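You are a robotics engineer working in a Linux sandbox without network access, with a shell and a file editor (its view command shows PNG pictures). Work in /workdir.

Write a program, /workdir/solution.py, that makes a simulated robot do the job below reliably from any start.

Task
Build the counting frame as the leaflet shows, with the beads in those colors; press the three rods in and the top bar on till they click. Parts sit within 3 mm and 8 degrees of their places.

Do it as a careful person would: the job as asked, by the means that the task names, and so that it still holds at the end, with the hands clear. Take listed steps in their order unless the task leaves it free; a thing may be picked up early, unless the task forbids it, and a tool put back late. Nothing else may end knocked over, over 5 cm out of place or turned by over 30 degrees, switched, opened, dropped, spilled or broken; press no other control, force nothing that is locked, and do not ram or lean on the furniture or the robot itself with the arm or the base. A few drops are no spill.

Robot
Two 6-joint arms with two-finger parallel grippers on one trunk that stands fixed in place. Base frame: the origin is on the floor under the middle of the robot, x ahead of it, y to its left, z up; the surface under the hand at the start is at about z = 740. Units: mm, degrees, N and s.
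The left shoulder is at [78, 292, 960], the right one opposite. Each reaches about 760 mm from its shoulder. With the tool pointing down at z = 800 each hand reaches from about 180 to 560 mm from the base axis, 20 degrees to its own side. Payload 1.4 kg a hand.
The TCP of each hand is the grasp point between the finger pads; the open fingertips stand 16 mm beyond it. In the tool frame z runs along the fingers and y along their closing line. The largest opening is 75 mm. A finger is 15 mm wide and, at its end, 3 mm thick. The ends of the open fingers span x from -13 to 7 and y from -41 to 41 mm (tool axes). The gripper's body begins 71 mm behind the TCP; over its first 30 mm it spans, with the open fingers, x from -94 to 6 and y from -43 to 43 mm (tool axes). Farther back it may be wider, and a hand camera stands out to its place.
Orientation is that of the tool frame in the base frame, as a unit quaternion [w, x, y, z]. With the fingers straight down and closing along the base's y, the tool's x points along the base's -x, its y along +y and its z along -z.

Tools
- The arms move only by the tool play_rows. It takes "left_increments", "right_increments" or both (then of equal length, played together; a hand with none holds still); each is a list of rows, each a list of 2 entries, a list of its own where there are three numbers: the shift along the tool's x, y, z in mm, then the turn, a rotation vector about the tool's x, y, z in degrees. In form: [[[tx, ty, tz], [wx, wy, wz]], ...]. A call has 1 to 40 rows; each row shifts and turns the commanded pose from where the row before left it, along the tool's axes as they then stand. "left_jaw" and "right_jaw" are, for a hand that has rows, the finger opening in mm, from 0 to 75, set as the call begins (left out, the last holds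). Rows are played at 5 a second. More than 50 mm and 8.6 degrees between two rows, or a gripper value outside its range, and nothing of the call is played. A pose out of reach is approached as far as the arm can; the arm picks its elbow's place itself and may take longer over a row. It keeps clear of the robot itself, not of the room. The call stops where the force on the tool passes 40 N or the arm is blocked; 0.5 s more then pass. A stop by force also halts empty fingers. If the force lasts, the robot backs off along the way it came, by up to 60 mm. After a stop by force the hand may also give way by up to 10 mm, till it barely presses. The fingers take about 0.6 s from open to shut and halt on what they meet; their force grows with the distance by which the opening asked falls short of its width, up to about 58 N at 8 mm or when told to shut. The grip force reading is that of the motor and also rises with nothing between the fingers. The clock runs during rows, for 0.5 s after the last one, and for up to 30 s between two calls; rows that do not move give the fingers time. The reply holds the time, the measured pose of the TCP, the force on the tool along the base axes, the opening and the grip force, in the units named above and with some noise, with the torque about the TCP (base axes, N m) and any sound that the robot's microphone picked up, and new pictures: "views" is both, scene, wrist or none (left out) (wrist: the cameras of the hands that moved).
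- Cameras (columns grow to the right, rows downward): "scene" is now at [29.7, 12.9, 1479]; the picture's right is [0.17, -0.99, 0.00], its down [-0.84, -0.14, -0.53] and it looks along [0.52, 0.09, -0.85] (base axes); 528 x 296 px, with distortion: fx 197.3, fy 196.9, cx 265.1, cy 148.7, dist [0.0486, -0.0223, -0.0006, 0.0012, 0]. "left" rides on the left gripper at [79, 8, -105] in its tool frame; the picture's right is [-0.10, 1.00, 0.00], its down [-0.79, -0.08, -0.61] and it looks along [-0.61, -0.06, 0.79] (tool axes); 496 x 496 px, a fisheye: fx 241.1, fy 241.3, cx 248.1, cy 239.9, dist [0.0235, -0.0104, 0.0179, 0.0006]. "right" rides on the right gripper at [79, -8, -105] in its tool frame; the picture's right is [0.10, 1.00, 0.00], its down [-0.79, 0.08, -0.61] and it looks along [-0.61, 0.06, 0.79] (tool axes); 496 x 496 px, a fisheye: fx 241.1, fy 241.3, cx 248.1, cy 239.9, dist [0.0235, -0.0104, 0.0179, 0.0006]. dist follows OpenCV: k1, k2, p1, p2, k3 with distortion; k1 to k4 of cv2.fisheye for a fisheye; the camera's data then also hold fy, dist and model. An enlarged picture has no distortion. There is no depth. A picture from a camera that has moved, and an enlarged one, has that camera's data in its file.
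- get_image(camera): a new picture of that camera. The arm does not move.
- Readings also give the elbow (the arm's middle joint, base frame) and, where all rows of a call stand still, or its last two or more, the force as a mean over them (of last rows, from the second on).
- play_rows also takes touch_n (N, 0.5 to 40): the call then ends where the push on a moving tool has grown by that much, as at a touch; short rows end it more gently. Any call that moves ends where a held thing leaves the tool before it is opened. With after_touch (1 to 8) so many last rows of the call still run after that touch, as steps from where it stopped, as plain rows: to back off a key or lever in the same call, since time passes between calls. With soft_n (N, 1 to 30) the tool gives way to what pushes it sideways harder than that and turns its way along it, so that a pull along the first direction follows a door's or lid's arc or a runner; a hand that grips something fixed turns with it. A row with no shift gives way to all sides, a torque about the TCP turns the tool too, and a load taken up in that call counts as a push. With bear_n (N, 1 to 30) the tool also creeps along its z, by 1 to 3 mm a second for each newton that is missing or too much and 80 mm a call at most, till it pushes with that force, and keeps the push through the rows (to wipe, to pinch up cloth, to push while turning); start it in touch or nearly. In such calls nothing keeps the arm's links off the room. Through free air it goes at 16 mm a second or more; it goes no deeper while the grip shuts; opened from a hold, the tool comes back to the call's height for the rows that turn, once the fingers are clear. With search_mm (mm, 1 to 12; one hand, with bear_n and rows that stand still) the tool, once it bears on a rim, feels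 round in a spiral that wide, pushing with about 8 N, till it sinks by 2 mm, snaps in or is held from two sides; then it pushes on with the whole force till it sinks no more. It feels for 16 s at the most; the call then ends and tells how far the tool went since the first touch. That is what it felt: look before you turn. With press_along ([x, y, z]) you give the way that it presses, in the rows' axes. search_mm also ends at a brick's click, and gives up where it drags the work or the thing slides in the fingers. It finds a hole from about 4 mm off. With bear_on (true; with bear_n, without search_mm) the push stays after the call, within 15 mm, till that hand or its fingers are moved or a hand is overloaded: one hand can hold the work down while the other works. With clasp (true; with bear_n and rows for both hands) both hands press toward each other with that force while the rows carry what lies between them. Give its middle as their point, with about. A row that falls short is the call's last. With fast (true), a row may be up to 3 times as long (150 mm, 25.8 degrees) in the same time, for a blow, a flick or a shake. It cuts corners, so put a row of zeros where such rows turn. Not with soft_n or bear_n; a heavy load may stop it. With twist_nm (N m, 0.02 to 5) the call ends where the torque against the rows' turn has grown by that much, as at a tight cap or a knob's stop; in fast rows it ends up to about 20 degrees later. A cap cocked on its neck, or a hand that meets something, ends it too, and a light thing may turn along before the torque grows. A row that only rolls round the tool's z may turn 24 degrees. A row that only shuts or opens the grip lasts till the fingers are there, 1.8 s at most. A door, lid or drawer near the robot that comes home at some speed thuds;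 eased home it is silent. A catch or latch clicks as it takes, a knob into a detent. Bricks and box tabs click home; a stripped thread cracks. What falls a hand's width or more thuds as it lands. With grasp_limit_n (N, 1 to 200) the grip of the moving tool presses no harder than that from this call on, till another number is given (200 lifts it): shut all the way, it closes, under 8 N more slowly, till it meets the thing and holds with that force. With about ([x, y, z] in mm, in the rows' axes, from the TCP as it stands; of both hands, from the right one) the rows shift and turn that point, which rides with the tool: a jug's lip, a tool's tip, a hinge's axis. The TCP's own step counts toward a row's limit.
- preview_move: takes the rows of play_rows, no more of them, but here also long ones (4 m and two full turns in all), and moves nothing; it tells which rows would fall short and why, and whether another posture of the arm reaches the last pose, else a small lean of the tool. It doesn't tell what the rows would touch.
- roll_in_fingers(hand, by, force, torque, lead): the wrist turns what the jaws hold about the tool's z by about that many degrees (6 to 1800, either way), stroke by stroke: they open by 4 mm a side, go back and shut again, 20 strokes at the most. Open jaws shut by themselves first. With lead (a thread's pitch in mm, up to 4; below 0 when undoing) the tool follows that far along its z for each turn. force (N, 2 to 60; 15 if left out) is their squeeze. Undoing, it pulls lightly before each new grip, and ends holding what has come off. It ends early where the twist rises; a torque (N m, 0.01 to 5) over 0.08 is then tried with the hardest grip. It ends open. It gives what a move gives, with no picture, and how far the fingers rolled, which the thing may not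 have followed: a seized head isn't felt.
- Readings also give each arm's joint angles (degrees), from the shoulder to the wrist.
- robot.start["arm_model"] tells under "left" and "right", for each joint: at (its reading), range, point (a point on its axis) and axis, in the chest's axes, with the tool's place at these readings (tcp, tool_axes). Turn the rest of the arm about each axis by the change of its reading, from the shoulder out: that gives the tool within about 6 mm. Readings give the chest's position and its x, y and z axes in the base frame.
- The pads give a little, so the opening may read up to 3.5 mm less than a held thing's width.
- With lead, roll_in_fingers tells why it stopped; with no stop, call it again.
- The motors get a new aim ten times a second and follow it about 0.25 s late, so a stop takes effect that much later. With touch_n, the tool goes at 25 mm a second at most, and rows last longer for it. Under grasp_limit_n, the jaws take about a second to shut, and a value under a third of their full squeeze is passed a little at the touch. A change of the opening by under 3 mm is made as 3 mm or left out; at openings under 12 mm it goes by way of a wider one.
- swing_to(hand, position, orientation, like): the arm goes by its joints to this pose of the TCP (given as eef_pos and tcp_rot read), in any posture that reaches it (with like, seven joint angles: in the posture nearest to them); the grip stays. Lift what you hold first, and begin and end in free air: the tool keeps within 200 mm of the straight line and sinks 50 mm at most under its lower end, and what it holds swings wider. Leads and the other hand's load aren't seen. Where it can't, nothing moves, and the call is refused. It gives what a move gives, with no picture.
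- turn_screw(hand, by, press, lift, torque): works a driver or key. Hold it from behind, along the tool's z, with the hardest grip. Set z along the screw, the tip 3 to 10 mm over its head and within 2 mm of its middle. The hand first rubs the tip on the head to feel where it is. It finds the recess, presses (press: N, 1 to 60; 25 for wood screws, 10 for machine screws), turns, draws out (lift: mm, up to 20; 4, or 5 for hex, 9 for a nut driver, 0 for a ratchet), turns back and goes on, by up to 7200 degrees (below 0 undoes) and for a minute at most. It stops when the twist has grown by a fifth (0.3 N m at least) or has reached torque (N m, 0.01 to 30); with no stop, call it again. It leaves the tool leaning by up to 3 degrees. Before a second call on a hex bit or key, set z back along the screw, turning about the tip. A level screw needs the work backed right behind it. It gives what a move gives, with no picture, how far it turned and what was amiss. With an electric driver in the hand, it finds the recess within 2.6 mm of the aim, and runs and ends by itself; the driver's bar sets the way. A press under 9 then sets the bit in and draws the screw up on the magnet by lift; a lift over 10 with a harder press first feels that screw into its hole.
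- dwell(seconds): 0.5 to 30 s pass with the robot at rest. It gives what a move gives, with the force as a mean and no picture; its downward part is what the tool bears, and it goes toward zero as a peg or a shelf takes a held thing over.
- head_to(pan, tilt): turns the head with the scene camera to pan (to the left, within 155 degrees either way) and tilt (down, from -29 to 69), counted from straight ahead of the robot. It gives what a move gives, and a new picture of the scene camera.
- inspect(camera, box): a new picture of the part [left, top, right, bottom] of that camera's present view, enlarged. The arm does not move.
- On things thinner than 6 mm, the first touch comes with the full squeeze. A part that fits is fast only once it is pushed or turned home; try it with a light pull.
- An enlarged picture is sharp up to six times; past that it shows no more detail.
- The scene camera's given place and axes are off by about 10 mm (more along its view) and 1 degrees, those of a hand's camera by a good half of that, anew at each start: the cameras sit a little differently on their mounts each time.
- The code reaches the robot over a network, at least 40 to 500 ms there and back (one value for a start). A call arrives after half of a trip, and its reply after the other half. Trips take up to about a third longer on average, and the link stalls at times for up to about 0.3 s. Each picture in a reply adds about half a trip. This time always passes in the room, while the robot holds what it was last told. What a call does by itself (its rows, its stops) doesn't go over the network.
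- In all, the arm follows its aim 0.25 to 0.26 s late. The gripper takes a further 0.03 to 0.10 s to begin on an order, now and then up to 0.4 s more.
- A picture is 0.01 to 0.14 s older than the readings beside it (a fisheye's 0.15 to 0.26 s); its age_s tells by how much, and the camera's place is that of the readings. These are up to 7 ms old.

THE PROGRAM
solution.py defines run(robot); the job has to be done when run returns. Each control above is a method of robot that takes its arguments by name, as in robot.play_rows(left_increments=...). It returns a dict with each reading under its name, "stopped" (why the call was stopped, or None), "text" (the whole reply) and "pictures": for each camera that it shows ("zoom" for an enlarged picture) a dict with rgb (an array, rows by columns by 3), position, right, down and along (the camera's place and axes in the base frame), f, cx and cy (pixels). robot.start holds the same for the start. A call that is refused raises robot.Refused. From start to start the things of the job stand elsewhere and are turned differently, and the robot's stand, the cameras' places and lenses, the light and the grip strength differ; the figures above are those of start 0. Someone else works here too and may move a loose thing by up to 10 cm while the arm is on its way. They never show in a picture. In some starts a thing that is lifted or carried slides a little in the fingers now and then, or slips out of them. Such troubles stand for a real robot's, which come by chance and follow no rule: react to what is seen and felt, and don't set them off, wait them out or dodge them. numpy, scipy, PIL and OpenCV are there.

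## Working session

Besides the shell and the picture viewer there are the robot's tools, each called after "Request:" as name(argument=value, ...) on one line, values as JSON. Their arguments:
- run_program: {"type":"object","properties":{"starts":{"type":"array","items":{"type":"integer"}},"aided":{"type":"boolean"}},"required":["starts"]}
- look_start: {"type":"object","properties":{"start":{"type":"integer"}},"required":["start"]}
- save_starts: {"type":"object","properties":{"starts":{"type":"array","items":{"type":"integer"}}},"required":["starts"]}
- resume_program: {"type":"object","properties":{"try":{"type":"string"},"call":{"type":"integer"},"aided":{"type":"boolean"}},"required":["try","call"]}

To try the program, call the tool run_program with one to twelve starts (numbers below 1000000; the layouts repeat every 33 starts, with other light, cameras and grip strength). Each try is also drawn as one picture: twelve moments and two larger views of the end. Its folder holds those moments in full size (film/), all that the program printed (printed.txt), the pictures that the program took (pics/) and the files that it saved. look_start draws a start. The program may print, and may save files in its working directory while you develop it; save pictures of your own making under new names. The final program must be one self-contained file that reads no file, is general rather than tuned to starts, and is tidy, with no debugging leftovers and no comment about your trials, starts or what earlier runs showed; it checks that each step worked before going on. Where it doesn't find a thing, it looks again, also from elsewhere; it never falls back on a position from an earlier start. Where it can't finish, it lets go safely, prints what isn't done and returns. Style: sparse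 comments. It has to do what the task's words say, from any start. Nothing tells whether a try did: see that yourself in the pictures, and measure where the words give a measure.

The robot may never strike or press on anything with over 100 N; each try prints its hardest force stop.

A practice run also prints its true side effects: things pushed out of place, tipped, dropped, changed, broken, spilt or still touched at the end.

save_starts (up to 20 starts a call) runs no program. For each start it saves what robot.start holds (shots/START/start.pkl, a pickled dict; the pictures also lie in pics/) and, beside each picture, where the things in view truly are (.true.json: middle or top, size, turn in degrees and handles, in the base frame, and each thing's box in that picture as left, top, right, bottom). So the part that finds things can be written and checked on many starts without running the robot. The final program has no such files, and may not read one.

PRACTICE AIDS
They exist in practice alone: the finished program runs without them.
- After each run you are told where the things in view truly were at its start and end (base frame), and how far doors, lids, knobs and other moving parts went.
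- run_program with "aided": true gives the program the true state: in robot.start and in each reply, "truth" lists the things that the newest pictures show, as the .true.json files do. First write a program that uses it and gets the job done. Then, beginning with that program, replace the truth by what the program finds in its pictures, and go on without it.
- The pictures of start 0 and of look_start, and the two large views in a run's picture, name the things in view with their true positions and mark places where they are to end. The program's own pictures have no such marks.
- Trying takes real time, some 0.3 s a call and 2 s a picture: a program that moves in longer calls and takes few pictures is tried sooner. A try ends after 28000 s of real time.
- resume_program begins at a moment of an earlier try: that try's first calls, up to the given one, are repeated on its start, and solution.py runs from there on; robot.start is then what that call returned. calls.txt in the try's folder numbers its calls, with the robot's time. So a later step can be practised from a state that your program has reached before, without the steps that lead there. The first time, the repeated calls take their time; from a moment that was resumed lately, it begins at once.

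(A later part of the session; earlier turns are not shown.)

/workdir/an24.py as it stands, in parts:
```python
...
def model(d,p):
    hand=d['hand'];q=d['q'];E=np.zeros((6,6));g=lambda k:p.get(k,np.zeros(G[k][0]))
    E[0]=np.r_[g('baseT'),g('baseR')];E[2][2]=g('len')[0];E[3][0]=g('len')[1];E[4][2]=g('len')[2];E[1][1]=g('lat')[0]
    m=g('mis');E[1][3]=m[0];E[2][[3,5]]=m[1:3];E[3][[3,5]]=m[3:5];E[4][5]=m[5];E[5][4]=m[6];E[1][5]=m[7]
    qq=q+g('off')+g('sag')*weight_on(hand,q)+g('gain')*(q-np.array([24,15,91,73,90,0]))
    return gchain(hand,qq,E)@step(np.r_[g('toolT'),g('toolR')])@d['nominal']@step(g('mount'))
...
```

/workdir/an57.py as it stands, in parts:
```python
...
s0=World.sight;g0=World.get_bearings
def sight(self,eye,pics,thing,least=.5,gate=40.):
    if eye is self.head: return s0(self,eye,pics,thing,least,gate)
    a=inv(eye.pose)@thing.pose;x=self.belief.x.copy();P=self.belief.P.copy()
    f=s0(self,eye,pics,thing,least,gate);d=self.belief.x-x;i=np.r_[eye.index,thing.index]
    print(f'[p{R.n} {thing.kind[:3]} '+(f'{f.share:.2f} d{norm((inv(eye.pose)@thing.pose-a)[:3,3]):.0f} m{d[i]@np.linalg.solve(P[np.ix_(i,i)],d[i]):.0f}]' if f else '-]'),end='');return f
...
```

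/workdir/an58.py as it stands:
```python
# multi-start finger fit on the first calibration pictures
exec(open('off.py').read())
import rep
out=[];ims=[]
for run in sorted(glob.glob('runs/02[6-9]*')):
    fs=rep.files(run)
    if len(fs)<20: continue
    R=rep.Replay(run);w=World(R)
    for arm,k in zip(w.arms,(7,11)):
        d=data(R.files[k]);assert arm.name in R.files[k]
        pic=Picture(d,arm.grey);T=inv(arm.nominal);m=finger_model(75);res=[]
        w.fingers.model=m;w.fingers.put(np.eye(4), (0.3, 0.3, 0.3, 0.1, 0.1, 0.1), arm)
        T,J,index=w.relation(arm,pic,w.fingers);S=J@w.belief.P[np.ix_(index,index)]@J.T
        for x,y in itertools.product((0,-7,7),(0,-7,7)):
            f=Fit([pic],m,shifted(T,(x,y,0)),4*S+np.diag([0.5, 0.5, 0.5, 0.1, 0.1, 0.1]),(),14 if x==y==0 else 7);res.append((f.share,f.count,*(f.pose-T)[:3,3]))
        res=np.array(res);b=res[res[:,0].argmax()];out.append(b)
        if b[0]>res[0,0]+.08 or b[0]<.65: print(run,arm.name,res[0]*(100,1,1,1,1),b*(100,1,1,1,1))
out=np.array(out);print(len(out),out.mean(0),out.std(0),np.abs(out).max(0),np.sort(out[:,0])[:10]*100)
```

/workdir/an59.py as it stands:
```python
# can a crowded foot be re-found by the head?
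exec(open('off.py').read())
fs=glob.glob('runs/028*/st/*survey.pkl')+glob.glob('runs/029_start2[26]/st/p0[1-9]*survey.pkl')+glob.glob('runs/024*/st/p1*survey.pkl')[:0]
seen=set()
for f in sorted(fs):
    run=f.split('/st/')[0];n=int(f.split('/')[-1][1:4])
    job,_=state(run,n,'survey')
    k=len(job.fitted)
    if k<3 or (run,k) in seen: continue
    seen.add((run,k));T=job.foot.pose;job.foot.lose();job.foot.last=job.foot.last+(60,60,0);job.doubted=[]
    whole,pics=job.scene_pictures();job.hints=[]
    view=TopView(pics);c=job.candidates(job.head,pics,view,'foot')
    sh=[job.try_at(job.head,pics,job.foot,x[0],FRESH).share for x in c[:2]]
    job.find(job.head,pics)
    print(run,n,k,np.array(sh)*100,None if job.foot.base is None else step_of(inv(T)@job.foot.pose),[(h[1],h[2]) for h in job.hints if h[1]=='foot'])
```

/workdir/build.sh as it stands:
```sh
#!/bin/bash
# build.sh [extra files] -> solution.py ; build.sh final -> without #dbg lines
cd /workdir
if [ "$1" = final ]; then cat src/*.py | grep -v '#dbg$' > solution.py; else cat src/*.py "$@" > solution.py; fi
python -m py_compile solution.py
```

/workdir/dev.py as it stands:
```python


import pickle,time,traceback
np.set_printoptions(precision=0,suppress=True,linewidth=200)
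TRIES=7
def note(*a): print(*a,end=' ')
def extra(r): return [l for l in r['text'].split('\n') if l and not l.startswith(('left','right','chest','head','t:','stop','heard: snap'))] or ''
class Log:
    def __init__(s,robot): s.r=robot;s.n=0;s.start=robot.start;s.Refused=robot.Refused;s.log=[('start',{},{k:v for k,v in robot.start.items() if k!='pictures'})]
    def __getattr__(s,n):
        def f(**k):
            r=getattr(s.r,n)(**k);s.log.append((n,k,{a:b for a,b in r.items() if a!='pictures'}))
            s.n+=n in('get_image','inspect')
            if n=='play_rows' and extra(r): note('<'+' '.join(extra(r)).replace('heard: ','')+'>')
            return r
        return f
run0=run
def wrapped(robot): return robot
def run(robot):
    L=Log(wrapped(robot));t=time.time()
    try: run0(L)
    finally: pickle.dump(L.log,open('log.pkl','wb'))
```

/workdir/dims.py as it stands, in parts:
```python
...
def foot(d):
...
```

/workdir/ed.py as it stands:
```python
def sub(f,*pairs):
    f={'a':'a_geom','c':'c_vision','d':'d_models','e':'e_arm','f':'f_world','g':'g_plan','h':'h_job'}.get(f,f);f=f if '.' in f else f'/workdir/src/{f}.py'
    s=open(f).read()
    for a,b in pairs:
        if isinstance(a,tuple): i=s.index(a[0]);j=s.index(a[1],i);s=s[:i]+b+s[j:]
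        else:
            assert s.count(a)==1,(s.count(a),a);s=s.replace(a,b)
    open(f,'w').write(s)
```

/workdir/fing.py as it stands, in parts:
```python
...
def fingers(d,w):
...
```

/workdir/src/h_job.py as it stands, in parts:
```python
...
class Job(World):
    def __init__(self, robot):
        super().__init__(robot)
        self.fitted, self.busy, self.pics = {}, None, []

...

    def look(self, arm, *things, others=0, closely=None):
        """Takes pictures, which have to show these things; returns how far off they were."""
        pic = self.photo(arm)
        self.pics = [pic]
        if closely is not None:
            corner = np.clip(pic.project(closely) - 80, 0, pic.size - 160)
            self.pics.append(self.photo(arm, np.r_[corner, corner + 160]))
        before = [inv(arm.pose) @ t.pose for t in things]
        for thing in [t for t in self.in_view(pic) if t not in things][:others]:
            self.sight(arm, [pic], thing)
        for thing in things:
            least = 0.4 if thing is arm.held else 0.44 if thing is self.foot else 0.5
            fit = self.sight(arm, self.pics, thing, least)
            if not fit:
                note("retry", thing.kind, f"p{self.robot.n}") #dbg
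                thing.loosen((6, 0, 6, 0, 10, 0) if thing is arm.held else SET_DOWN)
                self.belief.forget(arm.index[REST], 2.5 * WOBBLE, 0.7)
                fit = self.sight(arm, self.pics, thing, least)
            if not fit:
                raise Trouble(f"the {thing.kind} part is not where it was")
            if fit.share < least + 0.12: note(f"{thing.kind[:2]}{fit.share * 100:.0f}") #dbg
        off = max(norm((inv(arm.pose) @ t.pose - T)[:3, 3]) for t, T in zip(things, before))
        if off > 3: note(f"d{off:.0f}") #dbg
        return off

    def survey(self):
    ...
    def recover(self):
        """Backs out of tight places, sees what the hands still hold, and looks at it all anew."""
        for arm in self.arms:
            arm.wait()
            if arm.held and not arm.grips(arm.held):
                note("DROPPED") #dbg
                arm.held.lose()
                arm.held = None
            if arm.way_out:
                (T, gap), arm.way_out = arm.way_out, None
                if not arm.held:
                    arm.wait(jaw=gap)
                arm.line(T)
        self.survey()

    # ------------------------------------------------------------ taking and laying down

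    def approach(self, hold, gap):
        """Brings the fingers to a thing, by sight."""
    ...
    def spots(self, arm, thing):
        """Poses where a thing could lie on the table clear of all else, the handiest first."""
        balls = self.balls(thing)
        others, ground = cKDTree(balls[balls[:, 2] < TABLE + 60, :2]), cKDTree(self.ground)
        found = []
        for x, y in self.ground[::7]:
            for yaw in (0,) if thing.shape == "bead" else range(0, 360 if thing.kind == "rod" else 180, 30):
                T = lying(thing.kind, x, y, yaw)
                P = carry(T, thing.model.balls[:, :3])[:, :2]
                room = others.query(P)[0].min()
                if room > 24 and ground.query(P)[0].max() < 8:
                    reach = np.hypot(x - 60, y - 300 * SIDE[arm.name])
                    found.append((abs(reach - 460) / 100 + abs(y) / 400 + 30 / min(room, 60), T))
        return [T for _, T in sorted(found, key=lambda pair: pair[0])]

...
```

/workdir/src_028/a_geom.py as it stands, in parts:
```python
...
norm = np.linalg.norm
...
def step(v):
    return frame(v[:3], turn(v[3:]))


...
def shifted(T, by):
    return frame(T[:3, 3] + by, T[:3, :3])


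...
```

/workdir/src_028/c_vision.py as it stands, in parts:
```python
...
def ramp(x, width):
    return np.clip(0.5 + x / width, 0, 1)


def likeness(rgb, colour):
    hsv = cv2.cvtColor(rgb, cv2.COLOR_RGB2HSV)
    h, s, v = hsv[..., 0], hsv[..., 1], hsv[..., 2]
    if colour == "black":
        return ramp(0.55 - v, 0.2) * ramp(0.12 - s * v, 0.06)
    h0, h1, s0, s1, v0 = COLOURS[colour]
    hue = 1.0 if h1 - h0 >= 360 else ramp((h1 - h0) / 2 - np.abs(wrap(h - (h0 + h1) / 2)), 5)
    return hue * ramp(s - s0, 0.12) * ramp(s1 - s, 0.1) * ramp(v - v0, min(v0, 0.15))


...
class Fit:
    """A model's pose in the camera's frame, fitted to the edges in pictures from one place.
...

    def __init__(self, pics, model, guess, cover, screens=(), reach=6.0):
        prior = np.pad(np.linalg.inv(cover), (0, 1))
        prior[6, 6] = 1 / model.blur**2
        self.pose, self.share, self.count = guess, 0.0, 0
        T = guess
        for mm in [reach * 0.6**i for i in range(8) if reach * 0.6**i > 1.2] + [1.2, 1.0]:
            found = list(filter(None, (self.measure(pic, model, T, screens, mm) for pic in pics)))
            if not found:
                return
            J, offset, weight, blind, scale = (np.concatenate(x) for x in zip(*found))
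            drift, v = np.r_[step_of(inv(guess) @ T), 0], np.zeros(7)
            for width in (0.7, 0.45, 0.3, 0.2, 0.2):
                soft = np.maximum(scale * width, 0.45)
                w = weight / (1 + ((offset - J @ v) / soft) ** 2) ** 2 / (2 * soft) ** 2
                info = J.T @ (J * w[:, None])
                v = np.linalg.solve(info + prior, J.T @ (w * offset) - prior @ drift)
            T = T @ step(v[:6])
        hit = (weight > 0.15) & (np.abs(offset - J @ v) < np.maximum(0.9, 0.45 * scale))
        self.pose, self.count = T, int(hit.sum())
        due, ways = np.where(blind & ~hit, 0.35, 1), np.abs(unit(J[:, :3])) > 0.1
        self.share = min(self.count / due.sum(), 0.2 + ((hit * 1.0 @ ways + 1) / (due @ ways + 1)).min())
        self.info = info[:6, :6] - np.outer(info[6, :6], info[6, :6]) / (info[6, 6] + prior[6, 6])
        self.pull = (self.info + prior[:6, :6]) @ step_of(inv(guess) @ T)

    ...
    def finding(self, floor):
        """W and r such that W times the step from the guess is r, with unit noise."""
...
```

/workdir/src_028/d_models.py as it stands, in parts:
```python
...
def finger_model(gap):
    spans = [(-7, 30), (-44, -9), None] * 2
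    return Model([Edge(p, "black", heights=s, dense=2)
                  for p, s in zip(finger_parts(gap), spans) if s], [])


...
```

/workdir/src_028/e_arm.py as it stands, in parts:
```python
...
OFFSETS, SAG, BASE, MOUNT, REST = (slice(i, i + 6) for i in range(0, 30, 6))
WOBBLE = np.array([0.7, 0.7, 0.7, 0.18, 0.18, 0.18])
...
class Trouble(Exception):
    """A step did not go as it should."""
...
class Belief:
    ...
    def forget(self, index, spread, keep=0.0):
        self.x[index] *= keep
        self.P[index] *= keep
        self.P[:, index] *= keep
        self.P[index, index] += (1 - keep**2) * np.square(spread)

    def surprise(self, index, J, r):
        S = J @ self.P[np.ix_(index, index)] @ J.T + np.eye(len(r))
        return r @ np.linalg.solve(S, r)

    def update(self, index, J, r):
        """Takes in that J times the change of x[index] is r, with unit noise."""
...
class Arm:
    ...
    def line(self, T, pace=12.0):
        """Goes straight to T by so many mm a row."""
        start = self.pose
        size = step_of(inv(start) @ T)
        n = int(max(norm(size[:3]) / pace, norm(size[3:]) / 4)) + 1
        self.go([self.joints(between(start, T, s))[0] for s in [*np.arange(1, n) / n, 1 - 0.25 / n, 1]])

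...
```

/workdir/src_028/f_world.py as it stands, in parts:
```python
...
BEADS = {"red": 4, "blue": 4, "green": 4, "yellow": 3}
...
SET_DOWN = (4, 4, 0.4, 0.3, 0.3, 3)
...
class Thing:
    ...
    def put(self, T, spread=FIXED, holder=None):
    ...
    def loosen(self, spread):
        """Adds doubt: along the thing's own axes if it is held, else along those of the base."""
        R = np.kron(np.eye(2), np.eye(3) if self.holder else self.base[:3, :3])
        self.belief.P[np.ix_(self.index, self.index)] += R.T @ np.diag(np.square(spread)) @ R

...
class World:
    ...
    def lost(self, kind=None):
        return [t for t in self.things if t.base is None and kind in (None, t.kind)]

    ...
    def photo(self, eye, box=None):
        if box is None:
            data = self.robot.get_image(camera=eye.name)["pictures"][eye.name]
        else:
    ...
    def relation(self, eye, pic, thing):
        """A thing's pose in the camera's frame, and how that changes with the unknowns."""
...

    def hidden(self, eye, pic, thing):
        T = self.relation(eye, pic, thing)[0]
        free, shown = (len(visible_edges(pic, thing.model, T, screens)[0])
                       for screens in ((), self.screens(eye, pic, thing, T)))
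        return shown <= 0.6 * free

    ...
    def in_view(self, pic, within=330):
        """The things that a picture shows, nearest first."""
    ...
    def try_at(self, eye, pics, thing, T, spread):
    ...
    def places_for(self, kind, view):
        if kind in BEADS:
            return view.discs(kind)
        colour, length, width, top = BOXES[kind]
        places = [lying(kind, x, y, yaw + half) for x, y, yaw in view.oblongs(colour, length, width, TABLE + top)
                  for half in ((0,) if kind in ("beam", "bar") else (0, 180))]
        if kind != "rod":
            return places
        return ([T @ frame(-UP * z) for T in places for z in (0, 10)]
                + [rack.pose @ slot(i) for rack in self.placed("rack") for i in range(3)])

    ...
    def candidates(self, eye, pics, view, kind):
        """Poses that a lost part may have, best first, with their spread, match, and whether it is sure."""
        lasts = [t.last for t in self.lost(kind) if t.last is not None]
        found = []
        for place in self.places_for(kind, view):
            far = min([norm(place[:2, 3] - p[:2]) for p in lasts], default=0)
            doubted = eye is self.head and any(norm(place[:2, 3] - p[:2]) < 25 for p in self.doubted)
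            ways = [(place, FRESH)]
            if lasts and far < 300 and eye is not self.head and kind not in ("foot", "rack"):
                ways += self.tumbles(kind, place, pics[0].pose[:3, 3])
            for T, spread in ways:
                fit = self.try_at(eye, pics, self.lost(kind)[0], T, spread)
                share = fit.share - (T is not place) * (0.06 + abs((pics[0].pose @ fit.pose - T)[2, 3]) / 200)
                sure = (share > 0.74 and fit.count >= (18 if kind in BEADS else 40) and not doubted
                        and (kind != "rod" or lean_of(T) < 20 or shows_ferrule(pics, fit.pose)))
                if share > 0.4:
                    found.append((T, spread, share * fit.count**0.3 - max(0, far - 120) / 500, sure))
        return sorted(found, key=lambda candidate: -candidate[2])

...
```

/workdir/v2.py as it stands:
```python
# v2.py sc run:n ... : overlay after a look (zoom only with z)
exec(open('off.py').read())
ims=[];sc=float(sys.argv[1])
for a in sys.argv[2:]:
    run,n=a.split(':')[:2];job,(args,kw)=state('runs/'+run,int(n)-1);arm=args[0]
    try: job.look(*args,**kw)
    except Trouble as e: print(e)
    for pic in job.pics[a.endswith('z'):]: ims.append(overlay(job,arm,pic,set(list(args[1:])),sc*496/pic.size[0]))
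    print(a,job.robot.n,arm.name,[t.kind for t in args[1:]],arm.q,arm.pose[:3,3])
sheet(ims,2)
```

View /workdir/tmp/m.png

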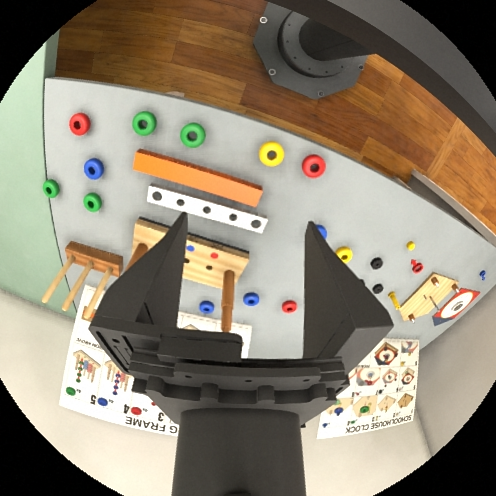

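```bash
cd /workdir && cat > e_.py <<'E'
from ed import sub
sub('c',('return ramp(0.55 - v, 0.2) * ramp(0.12 - s * v, 0.06)','return ramp(0.65 - v, 0.3) * ramp(0.13 - s * v, 0.06)'),
('''    def __init__(self, pics, model, guess, cover, screens=(), reach=6.0):''','''    def __init__(self, pics, model, guess, cover, screens=(), reach=6.0, start=np.zeros(6)):'''),
('        T = guess\n','        T = guess @ step(start)\n'))
sub('f',('''        if kind != "rod":
            return places
''','''        if kind == "foot":
            return [shifted(T, (x, 0, 0)) for T in places for x in ((0, 12, 24) if self.foot.parts else (0,))]
        if kind != "rod":
            return places
'''),
('sure = (share > 0.74 and fit.count >= (18 if kind in BEADS else 40) and not doubted',
 'sure = (share > 0.74 - len(thing.parts) / 200 and fit.count >= (18 if kind in BEADS else 40) and not doubted'),
('''        found = []
        for place in self.places_for(kind, view):''','''        thing, found = self.lost(kind)[0], []
        for place in self.places_for(kind, view):'''),
('self.try_at(eye, pics, self.lost(kind)[0], T, spread)','self.try_at(eye, pics, thing, T, spread)'),
(('    def sight(self','    def hidden(self'),'''    def sight(self, eye, pics, thing, least=0.5, restarts=0):
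        """Fits a thing about where it is believed to be and, if it is there, learns from that."""
        T, J, index = self.relation(eye, pics[0], thing)
        S = J @ self.belief.P[np.ix_(index, index)] @ J.T
        doubt = np.sqrt(np.diag(S))
        lever = 0 if thing.kind in BEADS else np.radians(norm(doubt[3:])) * thing.model.radius / 2
        reach = np.clip(2.5 * np.hypot(doubt[:3].max(), lever), 4, 14)
        cover = 4 * S + np.diag([0.5, 0.5, 0.5, 0.1, 0.1, 0.1])
        screens = self.screens(eye, pics[0], thing, T)
        fit = Fit(pics, thing.model, T, cover, screens, reach)
        for start in np.random.default_rng(0).multivariate_normal(np.zeros(6), cover / 2, restarts):
            if fit.share < 0.7:
                other = Fit(pics, thing.model, T, cover, screens, 0.6 * reach, start)
                fit = other if other.share > max(fit.share + 0.05, 0.6) else fit
        if fit.share < least or fit.count < 12:
            return None
        W, r = fit.finding([0.2 + norm(T[:3, 3]) / 1000] * 3 + [1.0 if thing.kind in BEADS else 0.2] * 3)
        if self.belief.surprise(index, W @ J, r) > 40:
            return None
        self.belief.update(index, W @ J, r)
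        return fit

    def sight_fingers(self, arm, pics):
        self.fingers.model = finger_model(arm.gap)
        self.fingers.put(np.eye(4), (0.3, 0.3, 0.3, 0.1, 0.1, 0.1), arm)
        return self.sight(arm, pics, self.fingers, 0.55, 40)

'''))
E
python e_.py; python an58.py & python an59.py; wait; sed -i 's/least=.5,gate=40\./least=.5,gate=0/' an57.py; CUR=1 python an57.py 029_start22
```

```text
runs/029_start22 left [51.6 84.  -6.8  4.7 -7.3] [ 81.9 134.  -12.6   3.7  10. ]
88 [  0.8 145.3   0.1   2.3   0.8] [0.  7.9 3.2 3.7 6. ] [  0.9 163.   12.6  10.   15.8] [72.8 73.7 73.9 74.1 75.2 75.3 75.9 76.1 76.5 77.1]
found foot [544. -23. 740.] 0 found bar [400. -50. 749.] 0 runs/028_start71 155 19 [88.5 88.5] [-0.2  0.3 -0.2  0.1  0.  -0. ] []
found foot [472. -77. 740.] 0 found beam [362. -94. 746.] 0 runs/028_start78 101 15 [88.2 88.2] [ 0.2 -0.1 -0.2 -0.   0.   0. ] []
found foot [472. -77. 740.] 0 found yellow [ 362. -313.  748.] 0 runs/028_start78 113 16 [89.8 78. ] [ 0.1 -0.  -0.2  0.1 -0.  -0.1] []
found foot [516. -68. 740.] 0 runs/028_start80 159 15 [91.6 91.4] [-0.2 -0.  -0.3 -0.   0.1 -0.1] []
found foot [473. -74. 740.] 0 runs/028_start81 112 13 [90.6 90.6] [ 0.  -0.1 -0.3 -0.1  0.  -0. ] []
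found foot [473. -75. 740.] 0 found bar [ 312. -110.  749.] 0 runs/028_start81 164 19 [80.9 80.7] [-0.1 -0.1 -0.3 -0.  -0.  -0. ] []
found foot [ 455. -144.  740.] 0 found blue [424.  67. 748.] 0 runs/028_start85 91 8 [96.6 96.6] [-0.1 -0.2 -0.1 -0.   0.   0. ] []
found foot [ 456. -144.  740.] 0 found green [ 229. -199.  748.] 0 runs/028_start85 131 14 [92.9 92.7] [-0.2 -0.1 -0.2 -0.   0.   0. ] []
found foot [ 456. -144.  740.] 0 found yellow [ 416. -312.  748.] 0 runs/028_start85 168 16 [90.7 79.8] [-0.1  0.  -0.4  0.2  0.  -0.1] []
found foot [ 496. -116.  740.] 0 found red [507. 163. 748.] 0 runs/029_start22 52 6 [95.2 95.1] [-0.1 -0.1 -0.  -0.1  0.1  0.1] []
found foot [562. -22. 740.] 0 runs/029_start26 48 5 [92.3 90. ] [-0.3 -0.6 -0.2 -0.  -0.   0.1] []

[p8 fin 0.84 d0 m11] bearings 7 [p8 yel 0.97 d1 m0][p8 blu 1.00 d1 m0][p8 yel 0.89 d1 m0]
[p9 fin 0.83 d0 m0] bearings 8 [p9 yel 1.00 d1 m1][p9 red 1.00 d1 m0][p9 gre 1.00 d0 m0][p9 blu 1.00 d0 m0][p9 red 1.00 d0 m0][p9 foo 0.88 d1 m1]
[p10 fin 0.76 d0 m0][p10 yel 0.85 d1 m0][p10 blu 1.00 d0 m0][p10 yel 0.97 d0 m0]
[p11 fin 0.78 d0 m0][p11 blu 1.00 d2 m1][p11 yel 1.00 d0 m0][p11 gre 1.00 d0 m0][p11 red 1.00 d0 m0][p11 red 1.00 d0 m0]

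[p12 fin 0.83 d0 m2] bearings 8 [p12 blu 1.00 d1 m0][p12 bar 0.58 d1 m0][p12 foo 0.92 d0 m0][p12 bea 1.00 d0 m0][p12 red 1.00 d1 m0]
[p13 fin 0.84 d0 m0] bearings 8 [p13 foo 0.98 d1 m0][p13 red 1.00 d1 m1][p13 yel 0.83 d0 m0]
[p14 fin 0.82 d0 m0][p14 blu 0.97 d2 m1][p14 red 0.99 d0 m0][p14 gre -][p14 bar 0.63 d0 m0][p14 bea 1.00 d0 m0][p14 gre 1.00 d0 m0][p14 foo 0.94 d0 m0][p14 rac 0.70 d0 m0]
[p15 fin 0.82 d0 m0][p15 bea 1.00 d3 m2][p15 gre 1.00 d1 m0][p15 bar 1.00 d0 m0][p15 foo 0.95 d0 m0][p15 rac 0.97 d1 m0][p15 red 0.81 d0 m0]left [  0.1   0.5   0.3   1.7   0.6   1.7   0.    0.   -0.1   0.8   1.5   0.    7.2   1.   -0.5  -0.   -1.1  -0.1  11.8  -3.3 -10.7   0.1   0.3  -0.    0.   -0.   -0.    0.    0.    0. ] [ 0.5  1.3 -1.2  1.6 -0.2  2.1]
right [ 0.2  0.3  0.1  0.4  0.9  0.8  0.   0.  -0.1  0.8  1.5  0.   0.  -1.2 -0.   0.  -0.7  0.3  0.5  4.2  6.1  0.1  0.1  0.1  0.3  0.1 -0.4  0.1  0.  -0.1] [ 0.3 -0.2 -0.3  1.1  0.9  0.6]
left [-0.1 -0.   0.5  1.6  0.1  1.8  0.   0.1 -0.   0.7  2.   0.   7.6  4.1  1.7 -0.6 -1.8  0.2  9.  -2.2  1.4  0.6  0.1  0.7  0.  -0.  -0.   0.  -0.  -0. ]
right [ 0.1 -0.2  0.1  0.6  1.1  1.   0.   0.  -0.   0.7  1.2  0.   1.8 -2.1  1.2  0.1 -0.2  0.1 -0.3  4.1  6.8 -0.1  0.5 -0.  -0.3 -0.  -0.2 -0.  -0.   0.1]
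```

```bash
cd /workdir && cat > e_.py <<'E'
from ed import sub
sub('h',(('        for thing in things:\n            least = 0.4 if','        off = max(norm('),'''        for thing in things:
            if not self.make_out(arm, thing):
                raise Trouble(f"the {thing.kind} part is not where it was")
'''),
('    def look(self, arm','''    def make_out(self, arm, thing):
        """Whether the last pictures show a thing, allowing for more and more of a shift."""
        least = 0.4 if thing is arm.held else 0.44 if thing is self.foot else 0.5
        fit = self.sight(arm, self.pics, thing, least)
        for spread, restarts in ((SLID, 20), (SWUNG, 150)) if thing is arm.held else ((SET_DOWN, 20),):
            if not fit:
                note("retry", thing.kind, f"p{self.robot.n}") #dbg
                thing.loosen(spread)
                self.belief.forget(arm.index[REST], 2.5 * WOBBLE, 0.7)
                fit = self.sight(arm, self.pics, thing, least + restarts / 1000, restarts)
        if fit and fit.share < least + 0.12: note(f"{thing.kind[:2]}{fit.share * 100:.0f}") #dbg
        return bool(fit)

    def look(self, arm'''),
('SWEEP = ','SLID, SWUNG = (6, 1, 6, 0, 10, 0), (20, 0, 25, 0, 30, 0)\nSWEEP = '),
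('''                arm.line(T)
        self.survey()
''','''                arm.line(T)
            if arm.held:
                self.pics = [self.photo(arm)]
                self.make_out(arm, arm.held)
        self.survey()
'''),
('''        pic = self.photo(arm)
        for seen in [thing] + self.in_view(pic)[:4]:
            self.sight(arm, [pic], seen, 0.4)
''','''        self.pics = [self.photo(arm)]
        self.make_out(arm, thing)
        for other in self.in_view(self.pics[0])[:4]:
            self.sight(arm, self.pics, other)
'''))
E
python e_.py; time python v2.py 1 028_start71:47 028_start77:25 028_start80:33 028_start81:25 028_start85:31 2>&1 | tail; python - <<'E'
import cv2
i=cv2.imread('/workdir/tmp/m.png');import numpy as np
a=[i[k*496:(k+1)*496,:496] for k in range(5)];a.append(a[0]*0)
cv2.imwrite('/workdir/tmp/m.png',np.vstack([np.hstack(a[:3]),np.hstack(a[3:])]))
E
```

```text
retry rod p47 retry rod p47 d79 028_start71:47 47 right ['rod', 'foot'] [ 36.   33.8 106.5 -19.5 119.5  17. ] [543.7 -48.1 864.7]
retry rod p25 retry rod p25 d86 028_start77:25 25 right ['rod', 'foot'] [ 26.7  31.9 104.6  -8.7  78.3   7.2] [520.4 -37.8 851.3]
retry rod p33 retry rod p33 d78 028_start80:33 33 right ['rod', 'foot'] [ 26.6  34.  101.3  -4.1  83.8  12. ] [525.2 -43.8 854.8]
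retry rod p25 retry rod p25 d72 028_start81:25 25 right ['rod', 'foot'] [ 26.8  29.1 104.4  -4.   89.6  18.8] [521.3 -50.7 890.9]
retry rod p31 retry rod p31 the rod part is not where it was
028_start85:31 31 right ['rod', 'foot'] [ 20.9  17.1 123.4   1.7 101.2  39.2] [ 454.3 -156.9  847.1]
real	0m13.537s
user	0m13.578s
sys	0m0.134s
```

View /workdir/tmp/m.png

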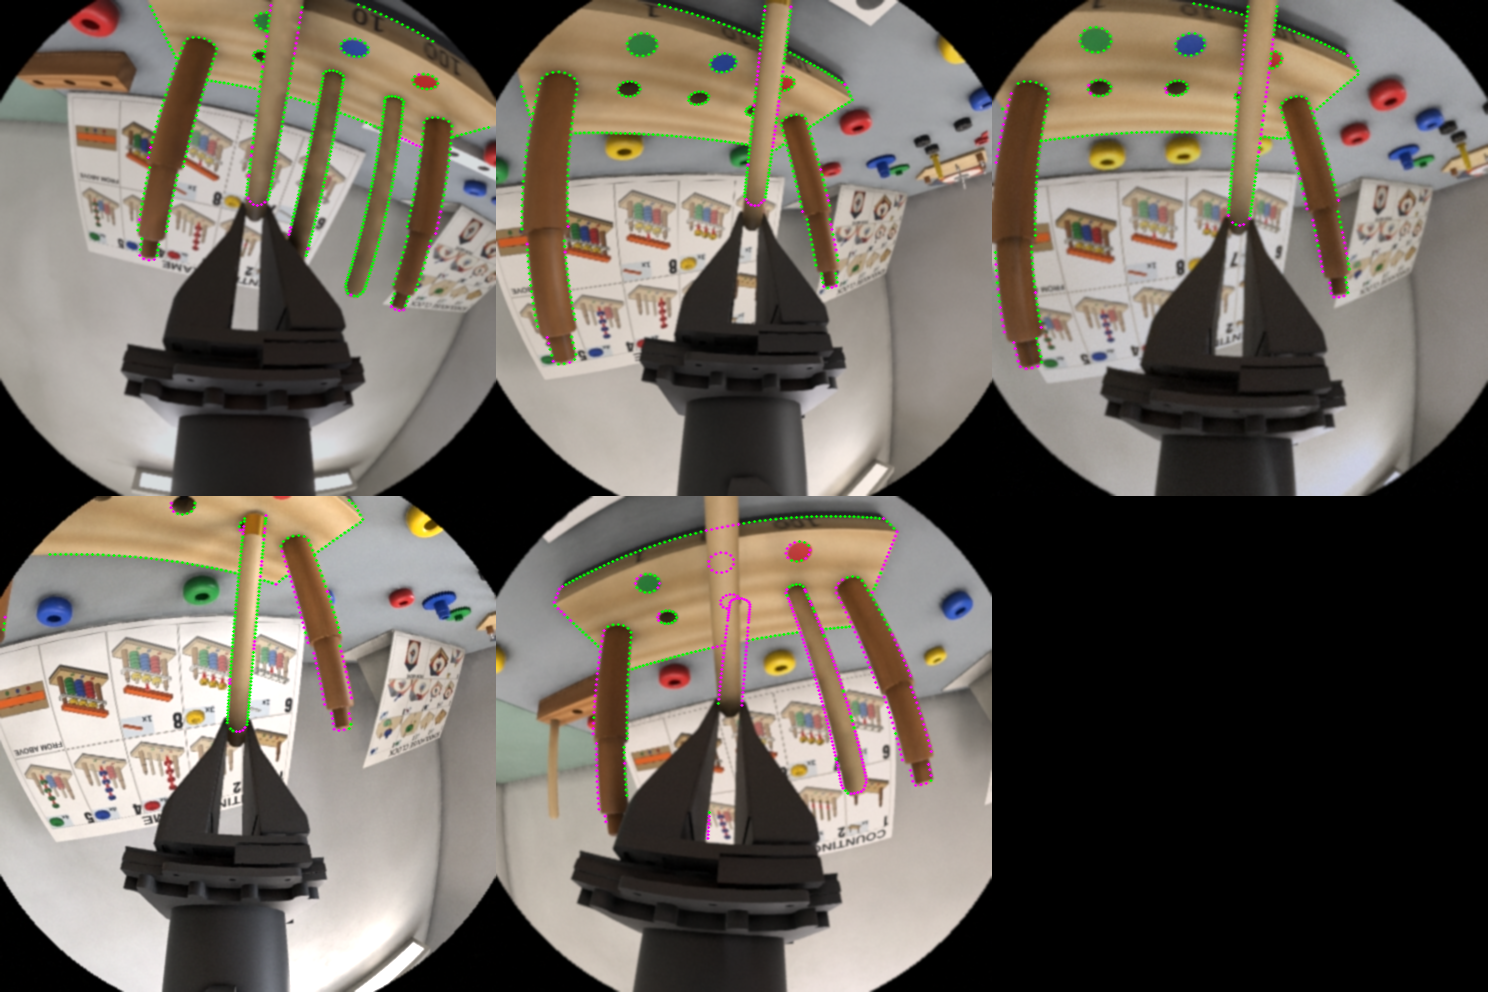

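```bash
cd /workdir && cat > e_.py <<'E'
from ed import sub
sub('h',(('    def make_out(self','    def look(self, arm'),'''    def make_out(self, arm, thing, spread, restarts=20):
        """Whether the last pictures show a thing where it was, or shifted by about this spread."""
        least = 0.4 if thing is arm.held else 0.44 if thing is self.foot else 0.5
        fit = self.sight(arm, self.pics, thing, least)
        if not fit:
            note("retry", thing.kind, f"p{self.robot.n}") #dbg
            thing.loosen(spread)
            self.belief.forget(arm.index[REST], 2.5 * WOBBLE, 0.7)
            fit = self.sight(arm, self.pics, thing, least + restarts / 1000, restarts)
        if fit and fit.share < least + 0.12: note(f"{thing.kind[:2]}{fit.share * 100:.0f}") #dbg
        return bool(fit)

    def check_load(self, arm):
        self.pics = [self.photo(arm)]
        self.make_out(arm, arm.held, SWUNG, 150)

'''),
('if not self.make_out(arm, thing):','if not self.make_out(arm, thing, SLID if thing is arm.held else SET_DOWN):'),
('''                self.pics = [self.photo(arm)]
                self.make_out(arm, arm.held)
''','''                self.check_load(arm)
'''),
('''        self.pics = [self.photo(arm)]
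        self.make_out(arm, thing)
''','''        self.check_load(arm)
'''))
E
python e_.py; sed -i '/^TRIES=/d' dev.py; ./build.sh dev.py; rm -rf src_030; cp -r src src_030; python v2.py 1 029_start22:96
```

```text
retry foot p96 d11 029_start22:96 96 right ['green', 'foot'] [ 19.4  47.6  50.1  76.2  80.1 -57.6] [ 504.7 -155.8  921.5]
```

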